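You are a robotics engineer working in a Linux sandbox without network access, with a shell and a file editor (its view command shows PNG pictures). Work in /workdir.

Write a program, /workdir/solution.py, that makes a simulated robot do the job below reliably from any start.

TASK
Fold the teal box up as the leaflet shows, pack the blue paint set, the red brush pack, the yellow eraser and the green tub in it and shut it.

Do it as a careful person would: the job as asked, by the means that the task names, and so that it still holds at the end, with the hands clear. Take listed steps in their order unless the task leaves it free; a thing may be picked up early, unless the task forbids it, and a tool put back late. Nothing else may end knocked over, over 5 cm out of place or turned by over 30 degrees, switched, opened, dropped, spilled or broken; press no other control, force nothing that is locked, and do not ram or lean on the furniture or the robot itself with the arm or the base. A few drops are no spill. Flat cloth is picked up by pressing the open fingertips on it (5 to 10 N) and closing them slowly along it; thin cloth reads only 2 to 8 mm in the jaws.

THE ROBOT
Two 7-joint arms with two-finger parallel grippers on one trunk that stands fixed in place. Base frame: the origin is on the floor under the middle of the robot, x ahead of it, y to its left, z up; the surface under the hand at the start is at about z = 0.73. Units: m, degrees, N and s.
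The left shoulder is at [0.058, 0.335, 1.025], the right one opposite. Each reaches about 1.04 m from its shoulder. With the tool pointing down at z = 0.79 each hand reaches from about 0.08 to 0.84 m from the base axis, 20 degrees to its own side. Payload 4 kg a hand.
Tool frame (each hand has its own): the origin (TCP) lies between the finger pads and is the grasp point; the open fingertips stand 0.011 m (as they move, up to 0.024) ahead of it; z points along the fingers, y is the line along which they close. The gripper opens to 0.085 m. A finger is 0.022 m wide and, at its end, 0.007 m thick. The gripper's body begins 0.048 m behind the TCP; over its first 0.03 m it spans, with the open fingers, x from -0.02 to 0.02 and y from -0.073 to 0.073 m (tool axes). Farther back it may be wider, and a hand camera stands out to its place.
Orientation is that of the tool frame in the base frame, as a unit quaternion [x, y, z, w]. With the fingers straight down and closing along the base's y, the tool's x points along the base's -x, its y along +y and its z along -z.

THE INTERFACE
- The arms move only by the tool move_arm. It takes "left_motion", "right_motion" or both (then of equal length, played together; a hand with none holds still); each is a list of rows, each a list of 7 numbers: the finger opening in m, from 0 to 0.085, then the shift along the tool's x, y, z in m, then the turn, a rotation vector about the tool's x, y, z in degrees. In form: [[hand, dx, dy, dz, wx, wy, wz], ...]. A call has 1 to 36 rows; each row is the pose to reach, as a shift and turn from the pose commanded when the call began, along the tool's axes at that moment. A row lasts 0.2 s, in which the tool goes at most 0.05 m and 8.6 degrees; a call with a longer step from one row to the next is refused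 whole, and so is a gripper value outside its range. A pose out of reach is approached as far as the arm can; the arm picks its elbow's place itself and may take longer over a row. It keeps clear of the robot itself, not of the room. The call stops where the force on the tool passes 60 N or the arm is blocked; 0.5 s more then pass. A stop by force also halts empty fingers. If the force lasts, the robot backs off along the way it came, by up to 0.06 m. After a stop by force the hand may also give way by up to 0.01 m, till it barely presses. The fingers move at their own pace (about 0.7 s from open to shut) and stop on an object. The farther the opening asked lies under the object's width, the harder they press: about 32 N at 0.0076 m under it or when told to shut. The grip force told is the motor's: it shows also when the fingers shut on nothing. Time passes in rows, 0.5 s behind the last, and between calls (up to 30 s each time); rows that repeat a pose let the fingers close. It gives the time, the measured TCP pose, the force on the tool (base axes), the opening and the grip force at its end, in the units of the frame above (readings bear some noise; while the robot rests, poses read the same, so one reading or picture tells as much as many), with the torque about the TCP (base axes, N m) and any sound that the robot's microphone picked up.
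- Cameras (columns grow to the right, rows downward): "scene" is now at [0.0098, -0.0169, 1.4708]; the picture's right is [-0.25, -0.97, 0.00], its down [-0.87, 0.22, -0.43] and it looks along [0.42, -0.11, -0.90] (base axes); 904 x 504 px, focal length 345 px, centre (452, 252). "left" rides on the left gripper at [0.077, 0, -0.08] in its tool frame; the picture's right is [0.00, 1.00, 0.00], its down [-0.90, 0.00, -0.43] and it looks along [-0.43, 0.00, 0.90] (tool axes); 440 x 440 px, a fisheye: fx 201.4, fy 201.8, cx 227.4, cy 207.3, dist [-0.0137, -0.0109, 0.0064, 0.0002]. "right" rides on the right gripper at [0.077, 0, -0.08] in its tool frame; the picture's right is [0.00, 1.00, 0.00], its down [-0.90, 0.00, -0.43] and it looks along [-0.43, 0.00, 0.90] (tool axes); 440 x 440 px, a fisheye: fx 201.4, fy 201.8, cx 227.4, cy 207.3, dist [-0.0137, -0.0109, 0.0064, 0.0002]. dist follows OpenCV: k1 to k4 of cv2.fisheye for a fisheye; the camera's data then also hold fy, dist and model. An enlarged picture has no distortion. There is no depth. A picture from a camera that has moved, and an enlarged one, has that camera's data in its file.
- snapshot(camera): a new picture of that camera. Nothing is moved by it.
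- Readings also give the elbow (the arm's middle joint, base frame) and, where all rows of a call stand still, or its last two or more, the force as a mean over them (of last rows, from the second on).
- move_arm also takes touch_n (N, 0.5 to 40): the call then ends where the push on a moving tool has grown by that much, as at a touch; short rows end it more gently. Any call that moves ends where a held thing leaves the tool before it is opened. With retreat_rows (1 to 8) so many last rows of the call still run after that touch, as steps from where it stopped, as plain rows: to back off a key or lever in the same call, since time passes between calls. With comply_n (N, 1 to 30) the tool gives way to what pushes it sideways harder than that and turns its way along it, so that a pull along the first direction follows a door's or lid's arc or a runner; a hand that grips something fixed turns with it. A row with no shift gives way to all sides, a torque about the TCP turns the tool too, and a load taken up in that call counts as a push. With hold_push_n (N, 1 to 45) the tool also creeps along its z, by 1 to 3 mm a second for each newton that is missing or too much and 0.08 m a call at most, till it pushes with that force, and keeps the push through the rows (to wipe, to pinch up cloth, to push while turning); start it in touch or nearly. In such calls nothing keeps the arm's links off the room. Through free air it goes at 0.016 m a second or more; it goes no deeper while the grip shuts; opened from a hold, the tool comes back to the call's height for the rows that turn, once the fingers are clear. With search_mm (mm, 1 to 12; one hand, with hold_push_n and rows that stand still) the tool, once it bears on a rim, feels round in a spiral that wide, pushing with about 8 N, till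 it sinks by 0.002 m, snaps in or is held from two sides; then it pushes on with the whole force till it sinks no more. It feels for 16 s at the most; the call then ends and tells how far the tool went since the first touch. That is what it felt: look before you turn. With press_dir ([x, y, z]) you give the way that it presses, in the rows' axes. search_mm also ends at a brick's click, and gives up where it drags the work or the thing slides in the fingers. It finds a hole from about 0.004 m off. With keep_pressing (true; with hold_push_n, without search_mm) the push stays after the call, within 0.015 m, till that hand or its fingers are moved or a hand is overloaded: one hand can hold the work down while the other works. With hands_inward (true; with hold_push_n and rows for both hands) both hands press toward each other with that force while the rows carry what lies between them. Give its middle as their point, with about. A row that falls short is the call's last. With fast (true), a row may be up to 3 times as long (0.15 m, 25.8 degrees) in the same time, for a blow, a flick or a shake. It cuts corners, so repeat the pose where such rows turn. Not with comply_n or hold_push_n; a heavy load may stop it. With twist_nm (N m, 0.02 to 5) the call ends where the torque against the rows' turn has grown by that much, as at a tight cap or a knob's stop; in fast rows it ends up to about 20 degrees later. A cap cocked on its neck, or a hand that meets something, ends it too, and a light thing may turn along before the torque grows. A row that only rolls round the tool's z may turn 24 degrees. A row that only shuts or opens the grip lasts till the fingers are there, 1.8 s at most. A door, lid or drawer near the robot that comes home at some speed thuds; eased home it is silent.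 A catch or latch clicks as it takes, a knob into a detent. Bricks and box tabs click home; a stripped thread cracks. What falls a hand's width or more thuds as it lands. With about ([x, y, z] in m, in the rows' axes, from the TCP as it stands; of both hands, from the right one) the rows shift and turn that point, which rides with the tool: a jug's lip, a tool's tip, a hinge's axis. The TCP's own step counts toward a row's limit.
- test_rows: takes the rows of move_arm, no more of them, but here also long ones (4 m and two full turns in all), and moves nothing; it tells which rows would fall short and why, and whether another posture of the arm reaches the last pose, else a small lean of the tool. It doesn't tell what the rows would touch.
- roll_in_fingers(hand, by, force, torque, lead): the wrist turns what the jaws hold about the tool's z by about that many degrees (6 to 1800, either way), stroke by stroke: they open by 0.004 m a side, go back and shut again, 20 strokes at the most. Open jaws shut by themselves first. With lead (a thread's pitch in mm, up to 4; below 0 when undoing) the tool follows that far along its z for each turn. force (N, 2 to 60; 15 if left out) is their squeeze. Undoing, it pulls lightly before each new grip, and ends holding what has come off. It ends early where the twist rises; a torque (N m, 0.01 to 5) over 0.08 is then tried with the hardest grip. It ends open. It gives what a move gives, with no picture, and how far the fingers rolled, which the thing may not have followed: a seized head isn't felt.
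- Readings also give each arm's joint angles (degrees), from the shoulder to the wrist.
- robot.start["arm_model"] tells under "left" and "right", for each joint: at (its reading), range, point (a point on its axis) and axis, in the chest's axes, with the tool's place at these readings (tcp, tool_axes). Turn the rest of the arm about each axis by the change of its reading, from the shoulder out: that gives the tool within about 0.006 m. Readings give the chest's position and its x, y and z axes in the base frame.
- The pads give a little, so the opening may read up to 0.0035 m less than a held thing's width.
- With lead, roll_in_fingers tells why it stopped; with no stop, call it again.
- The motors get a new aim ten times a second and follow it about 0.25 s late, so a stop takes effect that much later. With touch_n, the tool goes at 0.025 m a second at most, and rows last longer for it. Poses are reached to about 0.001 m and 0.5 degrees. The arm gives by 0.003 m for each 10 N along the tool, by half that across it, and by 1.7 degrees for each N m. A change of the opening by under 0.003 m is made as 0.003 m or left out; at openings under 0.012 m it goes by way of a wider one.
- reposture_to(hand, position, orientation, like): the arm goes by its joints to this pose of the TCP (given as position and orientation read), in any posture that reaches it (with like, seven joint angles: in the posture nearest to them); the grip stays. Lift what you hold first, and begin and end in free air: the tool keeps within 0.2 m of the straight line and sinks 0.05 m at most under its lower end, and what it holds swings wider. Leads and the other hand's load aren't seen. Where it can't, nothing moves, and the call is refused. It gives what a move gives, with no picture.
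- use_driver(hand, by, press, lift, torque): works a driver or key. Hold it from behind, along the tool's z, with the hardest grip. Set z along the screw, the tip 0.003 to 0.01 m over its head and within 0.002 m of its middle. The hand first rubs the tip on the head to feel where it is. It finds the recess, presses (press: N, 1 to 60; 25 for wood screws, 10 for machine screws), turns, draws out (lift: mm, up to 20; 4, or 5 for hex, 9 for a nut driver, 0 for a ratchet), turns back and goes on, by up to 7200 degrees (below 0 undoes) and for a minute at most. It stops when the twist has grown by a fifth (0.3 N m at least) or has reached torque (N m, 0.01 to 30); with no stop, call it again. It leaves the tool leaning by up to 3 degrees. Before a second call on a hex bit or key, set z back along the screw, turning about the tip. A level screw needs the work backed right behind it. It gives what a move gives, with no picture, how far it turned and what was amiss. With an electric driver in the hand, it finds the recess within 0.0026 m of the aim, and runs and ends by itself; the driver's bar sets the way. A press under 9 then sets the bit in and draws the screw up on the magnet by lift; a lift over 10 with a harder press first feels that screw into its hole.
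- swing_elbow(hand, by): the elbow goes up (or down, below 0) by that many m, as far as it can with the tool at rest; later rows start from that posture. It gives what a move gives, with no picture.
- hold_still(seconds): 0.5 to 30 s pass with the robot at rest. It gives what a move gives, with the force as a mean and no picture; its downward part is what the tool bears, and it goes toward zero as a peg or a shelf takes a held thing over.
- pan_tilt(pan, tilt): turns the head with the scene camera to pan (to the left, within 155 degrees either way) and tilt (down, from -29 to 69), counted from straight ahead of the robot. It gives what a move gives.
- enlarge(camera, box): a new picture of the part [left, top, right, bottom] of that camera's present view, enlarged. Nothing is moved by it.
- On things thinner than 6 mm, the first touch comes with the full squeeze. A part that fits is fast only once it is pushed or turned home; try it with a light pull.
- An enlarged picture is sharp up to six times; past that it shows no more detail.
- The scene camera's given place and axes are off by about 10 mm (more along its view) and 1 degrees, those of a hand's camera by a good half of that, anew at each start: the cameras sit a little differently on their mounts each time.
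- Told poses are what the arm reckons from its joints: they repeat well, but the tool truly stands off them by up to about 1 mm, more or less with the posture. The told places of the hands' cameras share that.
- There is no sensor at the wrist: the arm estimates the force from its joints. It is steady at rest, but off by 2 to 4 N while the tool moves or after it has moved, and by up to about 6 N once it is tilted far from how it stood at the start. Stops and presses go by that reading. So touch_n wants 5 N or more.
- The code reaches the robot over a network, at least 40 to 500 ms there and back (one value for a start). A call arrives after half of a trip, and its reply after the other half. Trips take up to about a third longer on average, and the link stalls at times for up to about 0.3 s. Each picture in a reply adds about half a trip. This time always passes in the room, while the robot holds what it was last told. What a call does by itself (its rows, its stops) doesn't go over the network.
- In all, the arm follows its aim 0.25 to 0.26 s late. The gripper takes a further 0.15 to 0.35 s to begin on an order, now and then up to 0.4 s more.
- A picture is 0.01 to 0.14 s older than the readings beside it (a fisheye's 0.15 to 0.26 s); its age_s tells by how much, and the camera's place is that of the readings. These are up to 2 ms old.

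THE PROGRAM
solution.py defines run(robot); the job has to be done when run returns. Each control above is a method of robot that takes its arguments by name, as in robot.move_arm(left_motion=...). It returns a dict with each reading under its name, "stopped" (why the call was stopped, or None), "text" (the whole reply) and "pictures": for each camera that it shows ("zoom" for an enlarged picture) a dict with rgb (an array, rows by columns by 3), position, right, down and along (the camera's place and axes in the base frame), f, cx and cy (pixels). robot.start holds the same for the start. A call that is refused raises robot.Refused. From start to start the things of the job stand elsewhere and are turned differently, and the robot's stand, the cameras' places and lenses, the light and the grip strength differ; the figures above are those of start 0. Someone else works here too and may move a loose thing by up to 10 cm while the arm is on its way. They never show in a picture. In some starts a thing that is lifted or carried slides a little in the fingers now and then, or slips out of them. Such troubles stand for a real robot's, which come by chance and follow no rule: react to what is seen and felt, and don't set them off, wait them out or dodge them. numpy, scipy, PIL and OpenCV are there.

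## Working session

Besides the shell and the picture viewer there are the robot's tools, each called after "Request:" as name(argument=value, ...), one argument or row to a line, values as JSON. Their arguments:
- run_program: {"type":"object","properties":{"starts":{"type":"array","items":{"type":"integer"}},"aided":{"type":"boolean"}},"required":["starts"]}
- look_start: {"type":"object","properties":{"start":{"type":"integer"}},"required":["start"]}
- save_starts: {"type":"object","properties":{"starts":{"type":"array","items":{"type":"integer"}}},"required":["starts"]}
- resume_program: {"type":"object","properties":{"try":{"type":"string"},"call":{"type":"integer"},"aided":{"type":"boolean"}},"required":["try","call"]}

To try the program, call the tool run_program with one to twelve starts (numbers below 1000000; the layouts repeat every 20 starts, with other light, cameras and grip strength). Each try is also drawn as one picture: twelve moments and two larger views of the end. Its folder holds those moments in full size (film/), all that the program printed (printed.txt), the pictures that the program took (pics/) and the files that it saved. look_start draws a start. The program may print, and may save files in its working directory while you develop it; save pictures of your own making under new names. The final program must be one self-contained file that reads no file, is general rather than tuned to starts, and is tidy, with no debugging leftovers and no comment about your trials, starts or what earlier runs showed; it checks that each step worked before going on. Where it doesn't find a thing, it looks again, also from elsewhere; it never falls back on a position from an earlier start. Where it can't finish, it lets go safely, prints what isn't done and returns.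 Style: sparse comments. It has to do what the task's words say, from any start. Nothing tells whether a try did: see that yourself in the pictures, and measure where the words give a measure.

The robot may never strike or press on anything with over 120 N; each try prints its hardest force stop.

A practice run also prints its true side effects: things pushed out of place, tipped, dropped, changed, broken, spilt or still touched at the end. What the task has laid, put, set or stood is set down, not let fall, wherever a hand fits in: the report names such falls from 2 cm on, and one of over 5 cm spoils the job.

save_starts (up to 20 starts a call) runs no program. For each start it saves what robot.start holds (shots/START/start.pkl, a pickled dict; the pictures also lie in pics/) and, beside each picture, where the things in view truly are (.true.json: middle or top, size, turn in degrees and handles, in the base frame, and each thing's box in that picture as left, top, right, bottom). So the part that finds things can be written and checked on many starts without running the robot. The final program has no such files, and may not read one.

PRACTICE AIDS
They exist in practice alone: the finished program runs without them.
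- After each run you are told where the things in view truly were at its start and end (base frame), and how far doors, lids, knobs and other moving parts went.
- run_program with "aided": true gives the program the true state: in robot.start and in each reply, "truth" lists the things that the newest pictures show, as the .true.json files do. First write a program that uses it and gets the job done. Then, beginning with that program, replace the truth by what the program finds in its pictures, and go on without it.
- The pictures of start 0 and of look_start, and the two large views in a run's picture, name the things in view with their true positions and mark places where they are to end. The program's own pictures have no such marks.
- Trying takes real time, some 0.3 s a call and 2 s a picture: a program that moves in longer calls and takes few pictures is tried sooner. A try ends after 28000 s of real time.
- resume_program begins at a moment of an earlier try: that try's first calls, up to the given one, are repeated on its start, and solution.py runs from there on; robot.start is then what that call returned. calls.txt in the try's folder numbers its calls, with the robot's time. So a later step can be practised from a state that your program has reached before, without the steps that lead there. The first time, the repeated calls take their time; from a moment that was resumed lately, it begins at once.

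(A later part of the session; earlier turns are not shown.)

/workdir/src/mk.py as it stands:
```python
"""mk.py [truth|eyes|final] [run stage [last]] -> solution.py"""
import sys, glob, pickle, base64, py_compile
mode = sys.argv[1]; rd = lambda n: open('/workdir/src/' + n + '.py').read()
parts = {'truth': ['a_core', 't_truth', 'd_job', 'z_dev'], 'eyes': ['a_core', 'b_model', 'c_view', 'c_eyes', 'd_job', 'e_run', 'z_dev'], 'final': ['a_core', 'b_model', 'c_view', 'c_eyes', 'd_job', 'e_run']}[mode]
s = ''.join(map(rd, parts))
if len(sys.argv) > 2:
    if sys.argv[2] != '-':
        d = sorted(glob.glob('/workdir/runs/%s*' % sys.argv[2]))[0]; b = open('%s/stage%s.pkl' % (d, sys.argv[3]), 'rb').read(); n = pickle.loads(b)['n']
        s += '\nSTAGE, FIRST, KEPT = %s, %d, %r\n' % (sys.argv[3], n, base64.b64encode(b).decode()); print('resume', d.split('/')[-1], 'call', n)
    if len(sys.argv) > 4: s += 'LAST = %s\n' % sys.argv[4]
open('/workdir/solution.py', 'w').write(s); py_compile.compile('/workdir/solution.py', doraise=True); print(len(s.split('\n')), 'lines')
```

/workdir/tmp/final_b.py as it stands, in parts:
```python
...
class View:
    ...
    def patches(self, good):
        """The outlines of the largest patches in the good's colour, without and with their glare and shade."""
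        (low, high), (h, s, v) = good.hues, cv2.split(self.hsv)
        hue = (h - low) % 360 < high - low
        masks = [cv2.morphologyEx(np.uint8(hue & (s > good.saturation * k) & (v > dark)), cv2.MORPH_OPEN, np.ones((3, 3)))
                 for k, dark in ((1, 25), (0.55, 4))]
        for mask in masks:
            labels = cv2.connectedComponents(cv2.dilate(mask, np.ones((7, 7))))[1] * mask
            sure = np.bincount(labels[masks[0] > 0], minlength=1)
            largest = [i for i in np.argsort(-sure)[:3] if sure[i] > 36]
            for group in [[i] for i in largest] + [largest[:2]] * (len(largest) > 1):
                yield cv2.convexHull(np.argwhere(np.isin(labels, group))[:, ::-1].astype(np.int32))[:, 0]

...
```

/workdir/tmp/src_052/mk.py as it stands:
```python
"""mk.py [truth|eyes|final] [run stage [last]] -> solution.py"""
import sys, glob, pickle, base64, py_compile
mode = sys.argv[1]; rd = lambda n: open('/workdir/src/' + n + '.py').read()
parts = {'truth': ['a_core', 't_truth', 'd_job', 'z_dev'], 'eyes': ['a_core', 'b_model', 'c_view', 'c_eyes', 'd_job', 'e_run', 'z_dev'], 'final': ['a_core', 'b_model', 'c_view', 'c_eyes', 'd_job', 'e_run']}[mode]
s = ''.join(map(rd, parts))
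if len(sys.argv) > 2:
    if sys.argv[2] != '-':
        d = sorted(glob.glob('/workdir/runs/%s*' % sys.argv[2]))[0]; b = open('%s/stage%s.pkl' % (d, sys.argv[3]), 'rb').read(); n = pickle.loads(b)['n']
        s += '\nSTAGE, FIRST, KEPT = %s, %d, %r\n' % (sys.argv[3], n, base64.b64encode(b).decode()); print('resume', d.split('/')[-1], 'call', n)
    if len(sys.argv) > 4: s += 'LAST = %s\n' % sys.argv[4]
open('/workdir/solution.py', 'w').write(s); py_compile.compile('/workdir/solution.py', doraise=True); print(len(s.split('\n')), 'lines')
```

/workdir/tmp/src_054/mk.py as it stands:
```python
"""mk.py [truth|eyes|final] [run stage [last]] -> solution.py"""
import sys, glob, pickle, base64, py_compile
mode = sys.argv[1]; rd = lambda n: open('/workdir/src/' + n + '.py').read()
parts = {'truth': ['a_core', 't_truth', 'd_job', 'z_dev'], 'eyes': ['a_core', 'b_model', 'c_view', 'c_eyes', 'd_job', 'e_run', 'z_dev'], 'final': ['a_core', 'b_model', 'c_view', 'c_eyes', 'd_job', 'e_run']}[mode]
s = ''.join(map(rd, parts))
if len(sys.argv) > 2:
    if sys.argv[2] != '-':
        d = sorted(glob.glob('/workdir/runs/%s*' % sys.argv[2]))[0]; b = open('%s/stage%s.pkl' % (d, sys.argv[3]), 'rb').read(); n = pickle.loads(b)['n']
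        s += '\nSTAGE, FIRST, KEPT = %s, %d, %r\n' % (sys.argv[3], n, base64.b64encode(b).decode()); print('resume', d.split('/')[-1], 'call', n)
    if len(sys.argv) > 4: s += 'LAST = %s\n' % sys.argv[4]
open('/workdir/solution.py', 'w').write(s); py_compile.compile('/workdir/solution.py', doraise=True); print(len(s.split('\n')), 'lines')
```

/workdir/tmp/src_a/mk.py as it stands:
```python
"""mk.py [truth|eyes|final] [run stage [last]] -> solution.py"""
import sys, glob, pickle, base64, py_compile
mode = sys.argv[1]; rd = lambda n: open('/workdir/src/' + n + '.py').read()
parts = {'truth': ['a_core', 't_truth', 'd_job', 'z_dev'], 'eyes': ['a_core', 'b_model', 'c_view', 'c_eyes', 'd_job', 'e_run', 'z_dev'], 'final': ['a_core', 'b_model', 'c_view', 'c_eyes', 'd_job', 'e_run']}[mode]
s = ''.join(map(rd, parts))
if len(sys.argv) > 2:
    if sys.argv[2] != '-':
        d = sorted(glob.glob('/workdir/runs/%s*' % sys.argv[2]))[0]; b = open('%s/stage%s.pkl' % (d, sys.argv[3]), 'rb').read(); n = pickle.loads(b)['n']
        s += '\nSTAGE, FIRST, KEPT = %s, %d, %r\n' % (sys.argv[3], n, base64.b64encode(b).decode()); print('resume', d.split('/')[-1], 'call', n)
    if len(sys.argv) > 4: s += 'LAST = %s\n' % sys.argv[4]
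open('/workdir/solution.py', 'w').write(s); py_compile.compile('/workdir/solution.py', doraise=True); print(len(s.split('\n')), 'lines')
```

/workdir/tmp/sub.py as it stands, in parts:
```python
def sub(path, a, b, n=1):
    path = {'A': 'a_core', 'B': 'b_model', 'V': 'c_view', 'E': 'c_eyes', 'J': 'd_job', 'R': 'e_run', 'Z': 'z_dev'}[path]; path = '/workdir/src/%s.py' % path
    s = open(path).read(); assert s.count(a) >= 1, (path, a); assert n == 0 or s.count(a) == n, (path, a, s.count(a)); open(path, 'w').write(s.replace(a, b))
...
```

View /workdir/tmp/m.png

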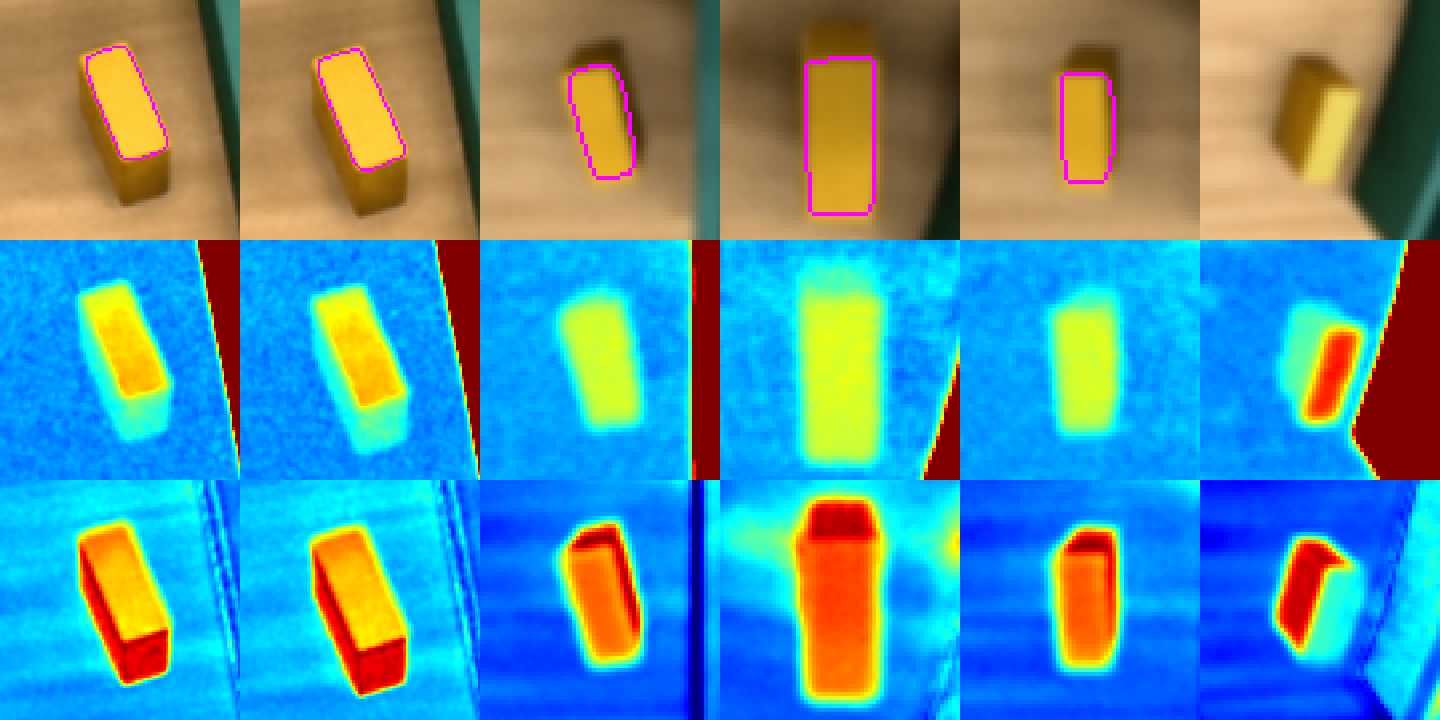

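```bash
cd /workdir && cat tmp/sub.py && cat src/d_job.py
```

```text
def sub(path, a, b, n=1):
    path = {'A': 'a_core', 'B': 'b_model', 'V': 'c_view', 'E': 'c_eyes', 'J': 'd_job', 'R': 'e_run', 'Z': 'z_dev'}[path]; path = '/workdir/src/%s.py' % path
    s = open(path).read(); assert s.count(a) >= 1, (path, a); assert n == 0 or s.count(a) == n, (path, a, s.count(a)); open(path, 'w').write(s.replace(a, b))
def between(path, a, b, new):
    path = {'A': 'a_core', 'B': 'b_model', 'V': 'c_view', 'E': 'c_eyes', 'J': 'd_job', 'R': 'e_run', 'Z': 'z_dev'}[path]; path = '/workdir/src/%s.py' % path
    s = open(path).read(); i = s.index(a); j = s.index(b, i) if b else len(s); open(path, 'w').write(s[:i] + new + s[j:])


CAM = {'left': 90, 'right': -90}
OTHER = {'left': 'right', 'right': 'left'}
SIDE = {'left': -1, 'right': 1}
SWIVEL = {'left': 12, 'right': 20}
TABLE_GUESS = 0.73
BACK = np.array([0, -86.6, 1.3])
LID_FOR_WING = {-1: (39, 12), 1: (43, 14)}
# From where each hand's camera looks at the blank to be calibrated: heading, and x and y in mm from the floor's middle.
VIEWPOINTS = {'right': ((-10, -40, -220), (-100, -20, -150), (-100, -20, 20), (-10, -60, -60), (80, -20, -60)),
              'left': ((0, -40, 90), (-90, -20, 110))}
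ASIDE = {'left': Pose([0.43, 0.24, 1.04], stance(0), 0.0), 'right': Pose([0.43, -0.42, 1.04], stance(-90), 0.0)}


def strip(wall, top, inner, r=50.2):
    """(Y, Z) of the point r along the inner wall, for these folds of the front strip."""
    p, t = np.array([86.6, 1.3]), 0
    for length, a in ((51.2, wall), (6.7, top), (r, inner)):
        t += a
        p = p + length * np.array([cosd(t), sind(t)])
    return p


def strip_face(wall, top, inner, r):
    t = wall + top + inner
    return strip(wall, top, inner, r) + 1.3 * np.array([sind(t), -cosd(t)])


def ray(t):
    """The direction of a panel behind the floor that is folded up by t in all."""
    return np.array([0, -cosd(t), sind(t)])


def lid_point(back, lid, s):
    return BACK + ray(back) * 51.2 + ray(back + lid) * s


def axes(y, z):
    return np.column_stack([np.cross(y, z), y, z])


class Pad:
    """Poses for the outer finger's pad, d beyond a crease and z above the table."""

    def __init__(self, box, crease, out, cam):
        self.box, self.crease, self.out, self.R = box, np.array(crease, float), out, stance(cam)
        self.side = np.sign(self.R[:, 1] @ out)

    def __call__(self, d, z, lean=12):
        R = turn(np.cross(EZ, self.out), lean) @ self.R
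        return self.box.tip(self.crease + self.out * d + EZ * z, R, 0.03, [0, self.side * 15, 0])

    def angle(self, pose):
        p = self.box.local(pose.p + pose.R @ [0, self.side * pose.w / 2, tip_ahead(pose.w)]) - self.crease
        return np.degrees(np.arctan2(p[2] - 1.3, p @ self.out)) - 2


def pads(box, x, z, y=0, lean=12, cams=(-90, -90)):
    return {h: Pad(box, (0, y, 0), SIDE[h] * EX, cam)(x, z, lean) for h, cam in zip(HANDS, cams)}


def on_flap(box, back, lid, flap, w=0.0):
    t = back + lid + flap
    return box.tip(lid_point(back, lid, 163) + ray(t) * 21, axes(-ray(t + 90), -ray(t))).moved(w=w)


def on_wing(box, back, lid, s, a, tilt=25, w=0.0):
    up, inside = ray(back + lid), ray(back + lid + 90)
    out, normal = s * EX * cosd(a) + inside * sind(a), inside * cosd(a) - s * EX * sind(a)
    z = -(up * cosd(tilt) + out * sind(tilt))
    return box.tip(lid_point(back, lid, 140.3) + s * 77.5 * EX + out * 43 + z * 21, axes(-normal, z)).moved(w=w)


def on_wall(box, y=0, tilt=0):
    """The grip on the front wall, with the box slid by y or tipped over its back edge."""
    R = turn(EX, tilt)
    return box.tip(BACK + R @ ([-15, 83 + y, 34] - BACK), R @ stance(0))


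def strain(h, pose):
    """By how many mm the wrist is out of easy reach or roll, or the left one too near the right upper arm."""
    wrist = pose.backed(0.31).p
    arm = wrist - SHOULDER[h]
    reach, roll = np.linalg.norm(arm), np.arctan2(*pose.R[1::-1, 0]) - np.arctan2(*arm[1::-1])
    over = max(0, reach - 0.695, 0.275 - reach) + 0.1 * max(0, abs(roll) - 3)
    if h == 'left':
        over += max(0, 0.155 - np.linalg.norm(wrist[:2] - [0.11, -0.31])) + max(0, 0.15 - wrist[0])
    return over * 1000


def grip_strain(box, grip):
    """The strain of taking the blank by its sides, for which the arms cross."""
    poses, arms = pads(box, 142, 25, *grip), []
    for h, q in poses.items():
        joints = SHOULDER[h], elbow(h, q, {**SWIVEL, 'right': 35}[h]), q.backed(0.31).p, q.backed(0.1).p
        arms.append(np.linspace(joints[:-1], joints[1:], 12).reshape(-1, 3))
    gap = np.linalg.norm(arms[0][:, None] - arms[1], axis=2).min() * 1000
    return sum(strain(h, q) for h, q in poses.items()) + max(0, 120 - gap)


RIM = np.vstack([p.points[::4] for p in PANELS.values()])
WALL_TOPS = np.array([(x, y, 52) for t in range(-80, 81, 4) for x, y in ((t, 80), (t, 87), (-81, t), (81, t), (t, -83))
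                      if y > -83 or abs(x) > 26])
ELBOW_ROOM = np.vstack([RIM, [(170, y, 0) for y in (-60, -30, 0)], [(150, y, 0) for y in (-115, 115)], [(0, 213, 0)]])


def workplace(table):
    """Where the blank has room all round, its floor is on the table and both hands reach their work."""
    def cost(box):
        overhang = table.edge + 0.03 - box.world([(-81.5, -86, 0), (-81.5, 86, 0)])[:, 0].min()
        folded_arm = 0.38 - np.linalg.norm((box.o - SHOULDER['right'])[:2])
        return (2 * max(0, 15 - table.room(box.world(ELBOW_ROOM)).min()) + 1000 * max(0, overhang)
                + sum(strain('right', q) for q in [on_flap(box, 0, 20, 0).backed(0.05)]
                      + [on_wing(box, *lid, s, 0) for s, lid in LID_FOR_WING.items()])
                + sum(strain('left', box.tip(*q)) for q in (([0, 50, 45], stance(0)), ([121, 118, 14], stance(0, 18, 90))))
                + 500 * max(0, folded_arm) + grip_strain(box, (35, 12))
                + 40 * np.linalg.norm(box.o[:2] - [0.45, -0.19]) + 0.1 * abs(box.yaw))

    return min((Frame([x, y, table.z], yaw) for x in np.arange(0.38, 0.53, 0.01) for y in np.arange(-0.27, -0.11, 0.015)
                for yaw in range(-12, 13, 3)), key=cost)


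def route(table, start, goal, grip):
    """The blank's poses on the way that keeps it clearest of the other things."""
    def way(via, n):
        return [a.toward(b, (i + 1) / n) for a, b in ((start, via), (via, goal)) for i in range(n)]

    def cost(via):
        return (sum(max(0, 15 - table.room(at.world(RIM)).min()) for at in way(via, 4)) + 3 * grip_strain(via, grip)
                + 50 * np.linalg.norm(via.o - middle.o) + 0.05 * abs(via.yaw - middle.yaw))

    middle, shifts = start.toward(goal, 0.5), np.arange(-0.06, 0.061, 0.02)
    return way(min((Frame(middle.o + [x, y, 0], start.toward(goal, t).yaw)
                    for x in shifts for y in shifts for t in (0, 0.5, 1)), key=cost), 10)


class Job:
    def __init__(self, robot):
        self.robot, self.g, self.eyes = robot, Rig(robot), Eyes(robot)
        self.box, self.table, self.workplace, self.fold = None, None, None, dict(FLAT)
        self.unpacked, self.taken_at, self.jammed = list(GOODS), None, False

    def look(self, *names):
        """Finds the box anew and measures the folds named; tells whether the box is still where it was."""
        before, self.box = self.box, self.eyes.find_box(self.box, self.fold, names)
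        return self.box.near(before, 8, 4)

    def hand_view(self, h):
        return self.eyes.view(h, self.g.measured(h).R)

    def park(self, *hands):
        paths = {}
        for h in hands or HANDS:
            c = self.g.cmd[h]
            paths[h] = [c.moved(EZ * max(0, self.box.o[2] + 0.11 - c.p[2])),
                        self.box.tip([0, END[h] * 170, 110], stance(CAM[h]), c.w)]
        self.g.go(**paths)
        self.g.sync(*paths)
        for h in paths:
            self.g.set_elbow(h, SWIVEL[h])

    def hold(self, h, x, y, lean=20, force=18, brace=(0, 0, 0)):
        """Holds the box down by its floor, braced against a push to come; the arm's give keeps up the force."""
        g = self.g
        at = lambda z: self.box.tip([x, y, CARD + 11 * sind(lean) + z], stance(CAM[h], lean, CAM[h]), 0.05)
        for _ in range(3):
            g.move(h, at(75))
            if self.look():
                break
        g.move(h, at(7))
        g.sync(h)
        idle = g.force(h)[2]
        g.move(h, at(-8), step=0.005)
        more = np.clip((force / max(g.force(h)[2] - idle, 4) - 1) * max(g.lag(h)[2], 4), -3, 16)
        g.move(h, [at(-8 - more), at(-8 - more).moved(self.box.R @ brace / 1000)], step=0.005)
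        if g.lag(h)[2] < 3:
            raise Failed('holding the box down')
        self.look()

    def aside(self):
        for h in HANDS:
            self.g.move(h, ASIDE[h])
            self.g.set_elbow(h, SWIVEL[h])
            if np.linalg.norm(self.g.measured(h).p - ASIDE[h].p) > 0.02:
                self.g.reposture(h, ASIDE[h], SWIVEL[h])

    def let_go(self):
        """Sets down what the left hand carries, frees both hands and takes them aside."""
        g = self.g
        g.sync()
        self.put_back()
        for h in HANDS:
            q = g.cmd[h].moved(w=g.measured(h).w + 0.012)
            high = q.backed(0.05).p
            g.move(h, [q, q, q, q.backed(0.05), Pose([*high[:2], max(high[2], 0.97)], q.R, q.w)], step=0.02)
        self.aside()

    def seek_blank(self):
        for pan, tilt in ((-10, 60), (-35, 55), (15, 55), (-10, 45)):
            self.robot.pan_tilt(pan=pan, tilt=tilt)
            with suppress(Failed):
                return self.eyes.find_blank(TABLE_GUESS)
        raise Failed('finding the blank')

    def feel_table(self, box):
        g = self.g
        g.go(right=[box.tip([0, 0, 200], stance(-90)), box.tip([0, 0, 35], stance(-90))])
        if g.go(right=box.tip([0, 0, -30], stance(-90)), step=0.003, touch_n=8):
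            raise Failed('feeling the table')
        z = g.measured('right').p[2] - tip_ahead(0) - CARD / 1000
        g.go(right=g.cmd['right'].moved(EZ * 0.2))
        return z

    def survey(self):
        """Finds the blank, feels the table's height and calibrates the cameras on the blank."""
        g = self.g
        g.go(**{h: Pose([0.46, y, 1.04], g.cmd[h].R, 0.0) for h, y in zip(HANDS, (0.22, -0.3))})
        for h in HANDS:
            g.reposture(h, ASIDE[h], SWIVEL[h])
        z = self.feel_table(self.seek_blank())
        for _ in range(3):
            g.go(**ASIDE)
            box = self.eyes.find_blank(z)
            views = [('scene', self.eyes.zoom(box.world([0, -70, 0]), 400))]
            for h, stands in VIEWPOINTS.items():
                for cam, x, y in stands:
                    place = [np.clip(box.o[0] + x / 1000, 0.39, 0.52), box.o[1] + y / 1000, z + 0.22]
                    g.move(h, Pose(place, stance(cam), 0.0))
                    views.append((h, self.hand_view(h)))
                g.move(h, ASIDE[h])
            self.box = self.eyes.calibrate(box, views[::-1])
            if self.box:
                self.table = Table(self.eyes.view('scene'), z)
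                return
        raise Failed('measuring the blank')

    def shove(self, side, y, by, w):
        """Pushes the blank by its near or its far edge with the right hand's fingers, w apart."""
        g, edge = self.g, 133 if y > -142 else 120
        at = lambda d, z: self.box.tip([side * (edge + d), y, z], stance(0, 20, 90 + 90 * side), w, [-side * 11, 0, 0])
        g.go(right=[at(-70, 130), at(12, 25)])
        g.sync('right')
        g.go(right=[at(12, -1), at(-by, -1), at(10 - by, 25)], step=0.007)
        g.go(right=at(-edge, 130))

    def carry(self, way, grip):
        """Squeezes the flat blank between one pad of each hand and slides it along way."""
        g, box = self.g, self.box
        if g.both([pads(box, 142, 25, *grip)]):
            g.sync()
            g.both([pads(box, 141, -2.2, *grip)], step=0.01)
            g.both([pads(box, 127, -2.2, *grip), pads(box, 124.5, 6, *grip)], step=0.004)
            lag = {h: g.lag(h) @ box.R for h in HANDS}
            # The pads skim the table, and hop over its front edge.
            skim = lambda h, q: q.moved(EZ * (1.3 - lag[h][2] + 3 * (abs(q.p[0] - self.table.edge) < 0.025)) / 1000)
            if lag['right'][0] - lag['left'][0] > 5 and g.both(
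                    [{h: skim(h, q) for h, q in pads(at, 124.5, 0, *grip).items()} for at in way], step=0.008, deg=2):
                self.box = way[-1]
        shifted = lambda h, *mm: g.cmd[h].moved(self.box.R @ mm / 1000)
        g.go(**{h: shifted(h, s * 17.5, 0, 0) for h, s in SIDE.items()}, step=0.006)
        g.go(left=[shifted('left', 0, 50, 15), shifted('left', 30, 130, 90)], right=shifted('right', 0, 0, 30))

    def place_blank(self):
        goal = self.workplace = workplace(self.table)
        for tries in range(8):
            self.aside()
            self.look()
            if self.box.near(goal, *((10, 3) if tries < 5 else (30, 8))):
                return
            pinched = lambda y: max(0, 12 - self.table.room(self.box.world([(150, y, 0)]))[0])
            grip = min(product((0, 35, -35, 70, -70), (12, 8)), key=lambda k: (
                grip_strain(self.box, k) + grip_strain(goal, k) + pinched(k[0]) + abs(k[0]) / 50 - k[1] / 4))
            cramped, strained = goal.o[0] - self.box.o[0], grip_strain(self.box, grip) > 8
            if cramped > (0.02 if strained else 0.06):
                self.shove(-1, -70, 45, 0.075)
            elif strained and self.box.yaw > goal.yaw and self.table.room(self.box.world([(145, -235, 0)]))[0] > 35:
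                self.shove(1, -235, np.clip(5 * (self.box.yaw - goal.yaw), 50, 100), 0.0)
            else:
                self.g.go(right=self.box.tip([60, -40, 130], stance(-90), 0.03))
                self.g.set_elbow('right', 40)
                self.g.both([pads(self.box, 142, 50, *grip)])
                if self.look():
                    self.carry(route(self.table, self.box, goal, grip), grip)
        raise Failed('laying the blank straight')

    def crease(self, name, bend, top, most, want, least, *also):
        """Bends a panel to top, and farther each time till it springs back to no less than want."""
        for _ in range(4):
            before = self.fold[name]
            if before >= want:
                break
            bend(top)
            self.look(*also, name)
            if before >= least and top == most:
                break
            if self.fold[name] > 55:
                top = min(top + (want + 2 - self.fold[name]) / 0.7, most)
        if self.fold[name] < least:
            raise Failed('folding the ' + name.rstrip('+-'))

    def crack(self, h, crease, out, cam, length):
        """Starts a flat panel up by its edge, pushing hard enough along it that the pad can't slip."""
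        g = self.g
        for r in length - np.array([14, 16, 18]):
            pad = Pad(self.box, crease, out, cam)
            g.move(h, pad(length + 9, 25))
            g.sync(h)
            g.move(h, [pad(length + 8, -2.2), pad(length - 7, -2.2)], step=0.006)
< truncated lines 316-543 >
...e:
                self.swing_back()
            self.look('back', 'lid', 'flap')
            if self.fold['back'] > 25:
                return
        raise Failed('raising the back wall')

    def bend_wing(self, name, top):
        g, s, start, rest = self.g, 1 if '+' in name else -1, self.fold[name], self.lid_folds()[:2]
        rest += np.clip(LID_FOR_WING[s] - rest, -4, 4) * (start < 35)
        up, w = self.box.R @ ray(sum(rest)), 0.085 if start < 35 else 0.045
        q = on_wing(self.box, *rest, s, start, w=w)
        g.go(right=[on_wing(self.box, *rest, s, start, 3).moved(up * 0.085, w), q.moved(up * 0.025), q], step=0.025)
        if self.pinch(q):
            g.go(right=[on_wing(self.box, *LID_FOR_WING[s], s, a) for a in np.linspace(start, top, 17)], deg=6)
            g.wait(12)
            g.go(right=[on_wing(self.box, *LID_FOR_WING[s], s, a) for a in np.linspace(top, 88, 6)])
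            q = on_wing(self.box, *LID_FOR_WING[s], s, 88, w=0.035)
        g.go(right=[q, q, q.backed(0.03), q.moved(up * 0.11)], step=0.02)
        g.go(right=on_flap(self.box, 42, 12, 0, 0.085).backed(0.06))
        self.look('back', 'lid', name)

    def bend_flap(self, top):
        g, start = self.g, self.lid_folds()
        q = on_flap(self.box, *start, 0.085 if start[2] < 35 else 0.045)
        g.go(right=[q.backed(0.06), q], step=0.02)
        if self.pinch(q):
            g.go(right=[on_flap(self.box, *start + ([11, 0, top] - start) * t) for t in np.linspace(0, 1, 15)], deg=5)
            g.wait(8)
            g.go(right=[on_flap(self.box, 11 + 29 * t, 0, top + (85 - top) * t) for t in np.linspace(0, 1, 6)])
            q = on_flap(self.box, 40, 0, 85, 0.04)
        g.go(right=[q, q, q.backed(0.07)], step=0.02)
        g.go(right=self.box.tip([0, -330, 300], stance(0), 0.04))
        self.look('back', 'lid', 'flap')

    def fold_lid(self):
        self.steady()
        for name in ('wing-', 'wing+'):
            self.crease(name, lambda top: self.bend_wing(name, top), 151, 165, 84, 78)
        self.crease('flap', self.bend_flap, 118, 138, 58, 54)
        self.park('left')

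    def clash(self, q):
        """By how many mm the fingers, slightly open at q, overlap the box's walls."""
        x, y, z = ((self.box.world(WALL_TOPS) - q.p) @ q.R).T * 1000
        return max(0, np.min([18 - abs(x), q.w * 500 + 25 - abs(y), 24 - z], 0).max())

    def grips(self, good, seen):
        """The poses that take and set down a good: upright, or leaning along it where the reach asks for that."""
        w, z = (seen.size[1] - 4) / 1000, max(6, seen.size[2] - 22)
        upright = good.round and seen.size == good.size
        options = []
        for cam, due, lean in product(range(0, 360, 30 if upright else 180), {good.heading, -good.heading}, (0, -14, 14)):
            q = seen.at.tip([0, 0, z], stance(cam, lean, cam), w)
            p = self.box.tip([*good.place, z + CARD], stance(due, lean, due), w)
            heading, outboard = wrap(seen.at.yaw + cam), max(q.backed(0.31).p[1] + 0.05, q.p[1] + 0.1 * q.R[1, 0])
            roll = abs(heading - due - self.box.yaw)
            options.append((sum(strain('left', pose.moved(EZ * 0.09)) for pose in (q, p)) + abs(lean) * 0.3
                            + 3 * max(0, abs(heading) - 125, roll - 125) + 0.02 * roll + 3 * (due > 0)
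                            + 500 * max(0, outboard - 0.42) + 5 * self.clash(q), q, p))
        return min(options, key=lambda o: o[0])[1:]

    def stand_by(self):
        c = self.g.cmd['left']
        self.g.go(left=[c.moved(EZ * max(0, self.box.o[2] + 0.11 - c.p[2])), self.box.tip([0, 170, 110], stance(0), c.w)])
        self.g.sync('left')
        self.g.set_elbow('left', SWIVEL['left'])

    def locate(self, good):
        """Looks for a good with the scene camera, then with the left hand's from several places."""
        z = self.box.o[2]
        for centre in ([0.53, 0.2, z], self.box.o):
            seen = self.eyes.find_good(good, self.eyes.zoom(np.array(centre), 430), z)
            if seen:
                return seen
        for x, y in (self.box.o[:2] + [0, 0.08], (0.5, 0.12), (0.45, 0.28), (0.62, 0.2)):
            self.g.swing('left', Pose([x, y, z + 0.2], stance(0), 0.08), 3)
            seen = self.eyes.find_good(good, self.hand_view('left'), z)
            if seen:
                return seen
        return None

    def inspect(self, good, seen):
        """Looks at a good from right above it, and again where it isn't as expected."""
        sights = []
        for _ in range(3):
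            q = self.grips(good, seen)[0]
            self.g.swing('left', q.moved(EZ * 0.09, q.w + 0.022), 3 if q.p[1] > 0.1 else SWIVEL['left'])
            view = self.hand_view('left')
            before, seen = seen, self.eyes.find_good(good, view, self.box.o[2], q.p)
            if not seen:
                return None
            if good.round and seen.size == good.size:
                seen.at = Frame(seen.at.o, before.at.yaw)
            seen.others = seen.at.local(self.eyes.find_others(self.unpacked[1:], view, self.box.o[2]))
            if seen.at.near(before.at, 8, 8, 180):
                return seen
            sights.append(seen)
        return min(sights, key=lambda seen: seen.misfit)

    def make_room(self, good, seen):
        """Pushes a good along its length till the fingers fit in beside it; tells whether that was needed."""
        end, side, top = seen.size[0] / 2, seen.size[1] / 2, seen.size[2]
        blocking, beneath = seen.taken(0, 13, side + 19), seen.taken(0, end - 8, side - 8)
        if len(beneath) or not len(blocking):
            return False
        R, off = seen.at.R.T @ self.grips(good, seen)[0].R, -4 * np.sign(blocking[:, 1].mean())
        behind = lambda shift, x, z: seen.at.tip([x - np.sign(shift) * (end + 11), off, z], R)

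        def cost(shift):
            return (abs(shift) + 200 * bool(len(seen.taken(shift, 16, side + 19)))
                    + 100 * bool(len(seen.taken(-np.sign(shift) * (end + 18), 16, 9)))
                    + sum(strain('left', behind(shift, x, 60)) for x in (0, shift + np.sign(shift) * (end + 11))))

        shift = min(range(-89, 90, 2), key=cost)
        start = -8 * np.sign(shift)
        self.g.go(left=[behind(shift, start, 90), behind(shift, start, 45)])
        if self.g.go(left=behind(shift, start, top - 9), touch_n=10):
            self.g.go(left=[behind(shift, shift, top - 9), behind(shift, shift + start, top - 9)], step=0.008)
        return True

    def clear_wall(self, outside):
        """Gets a fallen good away from the front wall: the box pushes off one outside, and is tipped for one inside."""
        g = self.g
        g.go(left=[g.cmd['left'].moved(EZ * 0.05), ASIDE['left']])
        self.look()
        tilts = [0] if outside else [48 - abs(a) for a in range(-48, 49, 6)]
        self.lead('right', [on_wall(self.box, y) for y in (-20, 38)] + [on_wall(self.box, 0, a) for a in tilts])
        if not outside:
            # What has slid to the back is pushed forward again, through the gap between the ears.
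            rest, at = g.cmd['right'], lambda y, z: self.box.tip([0, y, z], stance(0))
            g.go(right=[at(-97, 190), at(-97, 70)])
            g.go(right=[at(-97, 12), at(-82, 12), at(-86, 12), at(-86, 70)], step=0.01)
            g.go(right=[at(-86, 190), rest])

    def holding(self):
        return self.g.measured('left').w > self.g.cmd['left'].w + 0.0015

    def release(self, wider):
        q = self.g.cmd['left'].moved(w=self.g.cmd['left'].w + wider)
        self.g.go(left=[q] * 3 + [q.moved(EZ * 0.09)], step=0.02)
        self.taken_at = None

    def put_back(self):
        """Sets a good that is still in the fingers down where it was taken."""
        g, q = self.g, self.taken_at
        if q and self.holding():
            g.go(left=q.moved(EZ * 0.065), carrying=True)
            g.go(left=g.cmd['left'].moved(EZ * -0.1), touch_n=8, carrying=True)
            self.release(0.012)
        self.taken_at = None

    def pick(self, good, seen):
        """Where a finger comes down on something, such as the board's edge, the good is taken at that height."""
        g, q = self.g, self.grips(good, seen)[0]
        tight = self.box.near(seen.at, 170) or len(seen.taken(0, 20, seen.size[1] / 2 + 30))
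        wide = q.w + (0.011 if tight else 0.023)
        g.go(left=[q.moved(EZ * 0.06, wide), q.moved(EZ * 0.04, wide)], step=0.015)
        if not g.go(left=q.moved(w=wide), touch_n=10) or g.lag('left')[2] > 3:
            q = q.moved(EZ * (g.measured('left').p[2] - q.p[2]))
        g.go(left=q)
        if self.holding() and g.measured('left').w < q.w + 0.009:
            self.taken_at = q
            return True
        g.go(left=[q.moved(w=wide)] * 3 + [q.moved(EZ * 0.09, wide)])
        return False

    def put(self, good, seen):
        """Carries the held good squarely over the front wall and sets it down; tells whether it got there."""
        g = self.g
        self.look()
        q, p = self.grips(good, seen)
        hang = self.taken_at.p[2] - q.p[2]
        rise, high = EZ * (max(0.01, self.box.o[2] + 0.066 - seen.at.o[2]) + hang), p.moved(EZ * (0.0634 + hang))
        ahead = self.box.R @ EY * np.clip(self.box.local(seen.at.o)[1] - good.place[1], 0, 150 - good.place[1]) / 1000
        if not g.go(left=[q.moved(rise), high.moved(ahead), high], carrying=True) or not self.holding():
            return False
        self.look()
        p = self.grips(good, seen)[1]
        g.go(left=p.moved(EZ * 0.0634))
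        due = Frame(self.box.world([*good.place, 66]), self.box.yaw + good.heading)
        at = self.eyes.find_held(good, self.hand_view('left'), Seen(due, seen.size, 0))
        slid = due.local(at.o)[0]
        if abs(slid) > 5:
            p = p.moved(due.R[:, 0] * -slid / 1000)
        g.go(left=p.moved(EZ * 0.06), carrying=True)
        g.go(left=p, touch_n=8, carrying=True)
        if g.measured('left').p[2] > p.p[2] + hang + 0.014:
            return False
        self.release(0.009)
        return True

    def in_place(self, good, seen):
        """Whether a good lies on the floor at its place, or behind that."""
        x, y, z = self.box.local(seen.at.o) - [*good.place, 0]
        askew = abs(wrap(seen.at.yaw - self.box.yaw - good.heading, 180)) * (not good.round)
        return abs(x) < max(12, good.size[0] / 4) and -42 < y < 10 and z < 8 and askew < 12

    def pack_good(self, good):
        """A good that slips is taken up and set down again, even where it fell into its place."""
        seen, fell, cleared = None, False, 0
        for _ in range(8):
            rough = seen or self.locate(good)
            if rough and not fell and self.in_place(good, rough):
                return
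            seen, fell = rough and self.inspect(good, rough), False
            if not rough or self.box.near(rough.at, 150) and (not seen or self.clash(self.grips(good, seen)[0])):
                if cleared == 2:
                    break
                self.clear_wall(outside=seen and not cleared and self.box.local(seen.at.o)[1] > 100)
                cleared, fell = cleared + 1, True
            elif seen and not self.make_room(good, seen) and self.pick(good, seen):
                fell = not self.put(good, seen)
                seen = not fell and self.eyes.find_good(good, self.hand_view('left'), self.box.o[2], self.g.cmd['left'].p)
                if seen:
                    continue
            self.put_back()
            self.stand_by()
            seen = None
        raise Failed('packing the ' + good.name)

    def pack(self):
        while self.unpacked:
            self.pack_good(self.unpacked[0])
            self.unpacked.pop(0)
            self.stand_by()

    def ease_side(self, s):
        """Tilts a side of the filled box outward a little, so that the lid's wing can't land on its edge."""
        at = lambda z, w, tilt=0: self.box.tip([s * (81.5 + z * sind(tilt)), -5, z], stance(-90, tilt, 90 - 90 * s), w)
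        self.g.go(left=[at(110, 0.03), at(36, 0.03)], step=0.02)
        self.g.go(left=at(36, 0.0))
        self.g.go(left=[at(36, 0.0, 3)] * 5 + [at(36, 0.03, 3)] * 4 + [at(110, 0.03)], step=0.02)

    def make_way(self):
        self.recentre(30, 10)
        self.look('side-', 'side+')
        for s, name in ((-1, 'side-'), (1, 'side+')):
            if self.jammed or self.fold[name] > 90.3:
                self.stand_by()
                self.ease_side(s)
                self.stand_by()

    def shut(self):
        self.look('back', 'lid', 'flap', 'wing-', 'wing+')
        if self.fold['back'] + self.fold['lid'] < 120:
            self.make_way()
        g, box = self.g, self.box
        push = lambda p, lean: box.tip(p, stance(-90, lean, -90), 0, [-11, 0, 0])
        behind = lambda back, lid, s: lid_point(back, lid, s) - ray(back + lid + 90) * 1.3
        front = lambda y, z: box.tip([0, y, z], stance(90, 35, 90), 0.06, [-11, 0, 0])
        tuck = lambda y, z: box.tip([0, y, z], stance(0, 15, 90), 0.06, [0, -30, 0])
        rising = np.linspace(np.minimum(self.lid_folds()[:2], (20, 24)), (35, 30), 5)
        under = [behind(b, a, 163) - EZ * 18 for b, a in rising]
        g.go(left=[front(110, 110), front(100, 38), front(88.5, 38)],
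             right=[push([0, -330, 200], 0), push([0, -330, max(10, under[0][2] - 4)], 0)], step=0.02)
        g.go(right=[push(p, 0) for p in under], step=0.015)
        g.go(right=[push(behind(36, 28, 140), 35), push(behind(38, 26, 90), 52), push(behind(42, 22, 15), 52)],
             step=0.015, deg=5)
        g.go(right=[push(behind(b, 20, 8), lean) for b, lean in ((55, 42), (68, 32), (80, 22), (88, 15))]
             + [push(behind(88, 20, 8) + EY * 5, 15)], step=0.008)
        g.wait(4)
        g.go(right=[push(behind(91, a, s), lean)
                    for a, s, lean in ((25, 40, 15), (35, 45, 15), (45, 48, 15), (55, 55, 20), (66, 72, 30))], step=0.008)
        self.jammed = g.lag('right') @ box.R @ EY < -8
        if self.jammed:
            raise Failed('lowering the lid')
        # One finger lowers the lid while the other's pad guides the flap in behind the front wall.
        g.go(left=[front(130, 60), tuck(170, 110), tuck(110, 135)])
        g.go(left=tuck(100, 97), step=0.008)
        g.go(right=[push([0, -70, 110], 30), push([0, -110, 70], 20), push([0, -105, 30], 20), push([0, -88.5, 30], 20)],
             step=0.02)
        g.go(left=[tuck(y, z) for y, z in ((88, 88), (77, 79), (70, 72), (69, 65), (71, 59))], step=0.005)
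        if g.lag('left')[2] > 4:
            raise Failed('tucking the flap in')
        g.go(left=[tuck(y, z) for y, z in ((110, 59), (112, 45), (112, 34))], step=0.006)
        g.wait(3)
        g.go(left=[tuck(115, 100), tuck(220, 150)], right=[push([0, -120, 40], 20), push([0, -220, 150], 10)])
        g.wait(3)
        self.look('back', 'lid')
        if self.fold['back'] < 80 or self.fold['back'] + self.fold['lid'] < 179:
            raise Failed('shutting the lid')
```

```bash
cd /workdir && cp -r src tmp/src_b && python3 - <<'E'
import sys; sys.path.insert(0,'tmp')
from sub import *
sub('V','''        hue = (h - low) % 360 < high - low
''','''        # Shade deepens a colour and shifts its hue.
        low = low - 5 * (s > 0.84)
        hue = (h - low) % 360 < high - low
''')
E
python3 src/mk.py eyes; OMP_NUM_THREADS=1 python3 tmp/t44.py; time OMP_NUM_THREADS=1 python3 tmp/t42.py
```

```text
1650 lines
360_zoom (array([ 0.445, -0.088,  0.73 ]), (44, 18, 34), np.float64(1.5)) table 34.0 0.54 162.0 mid [ 45.62   0.77 253.58]
359_zoom (array([ 0.445, -0.088,  0.73 ]), (44, 18, 34), np.float64(1.4)) table 34.0 0.54 163.0 mid [ 44.97   0.78 254.32]
363_left (array([ 0.433, -0.072,  0.73 ]), (44, 18, 34), np.float64(2.8)) table 34.0 0.48 136.0 mid [ 42.77   0.85 224.7 ]
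372_left (array([ 0.433, -0.072,  0.73 ]), (44, 18, 34), np.float64(1.7)) table 34.0 0.54 100.0 mid [ 42.56   0.87 185.69]
387_left (array([ 0.432, -0.061,  0.73 ]), (44, 18, 34), np.float64(2.5)) table 34.0 0.47 147.0 mid [ 42.7    0.86 219.65]
390_left (array([ 0.43 , -0.063,  0.73 ]), (44, 18, 34), np.float64(1.9)) table 33.0 0.44 216.0 mid [ 46.42   0.65 220.53]
058_start2 383_left.png green tub -3.0 90 0.0 3.8 True 10.7 0.6
058_start2 381_left.png green tub -3.0 90 2.6 1.5 True 2.3 0.6
058_start2 379_left.png green tub -3.0 90 0.0 3.8 True 9.8 0.5
059_start25 393_left.png yellow eraser 3.0 0 None None None None 0.0
059_start25 386_left.png yellow eraser 3.0 0 None None None None 0.0
059_start25 380_left.png yellow eraser 3.0 0 None None None None 0.0
059_start25 374_left.png yellow eraser 3.0 0 None None None None 0.0
059_start25 368_left.png yellow eraser 3.0 0 None None None None 0.0
059_start25 362_left.png yellow eraser 3.0 0 None None None None 0.0
059_start25 355_left.png yellow eraser 3.0 0 None None None None 0.0
059_start25 349_left.png yellow eraser 3.0 0 None None None None 0.0
059_start31 599_left.png yellow eraser 3.0 0 None None None None 0.0
059_start31 588_left.png yellow eraser 3.0 0 None None None None 0.0
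068_start22 358_left.png green tub -7.0 90 0.0 1.6 False 3.6 0.2
074_start37 331_left.png red brush pack 33.0 0 12.0 3.6 True 2.5 0.3
216 15 cpu 0.2242754915092592
real	0m26.221s
user	0m50.863s
sys	0m0.342s
```

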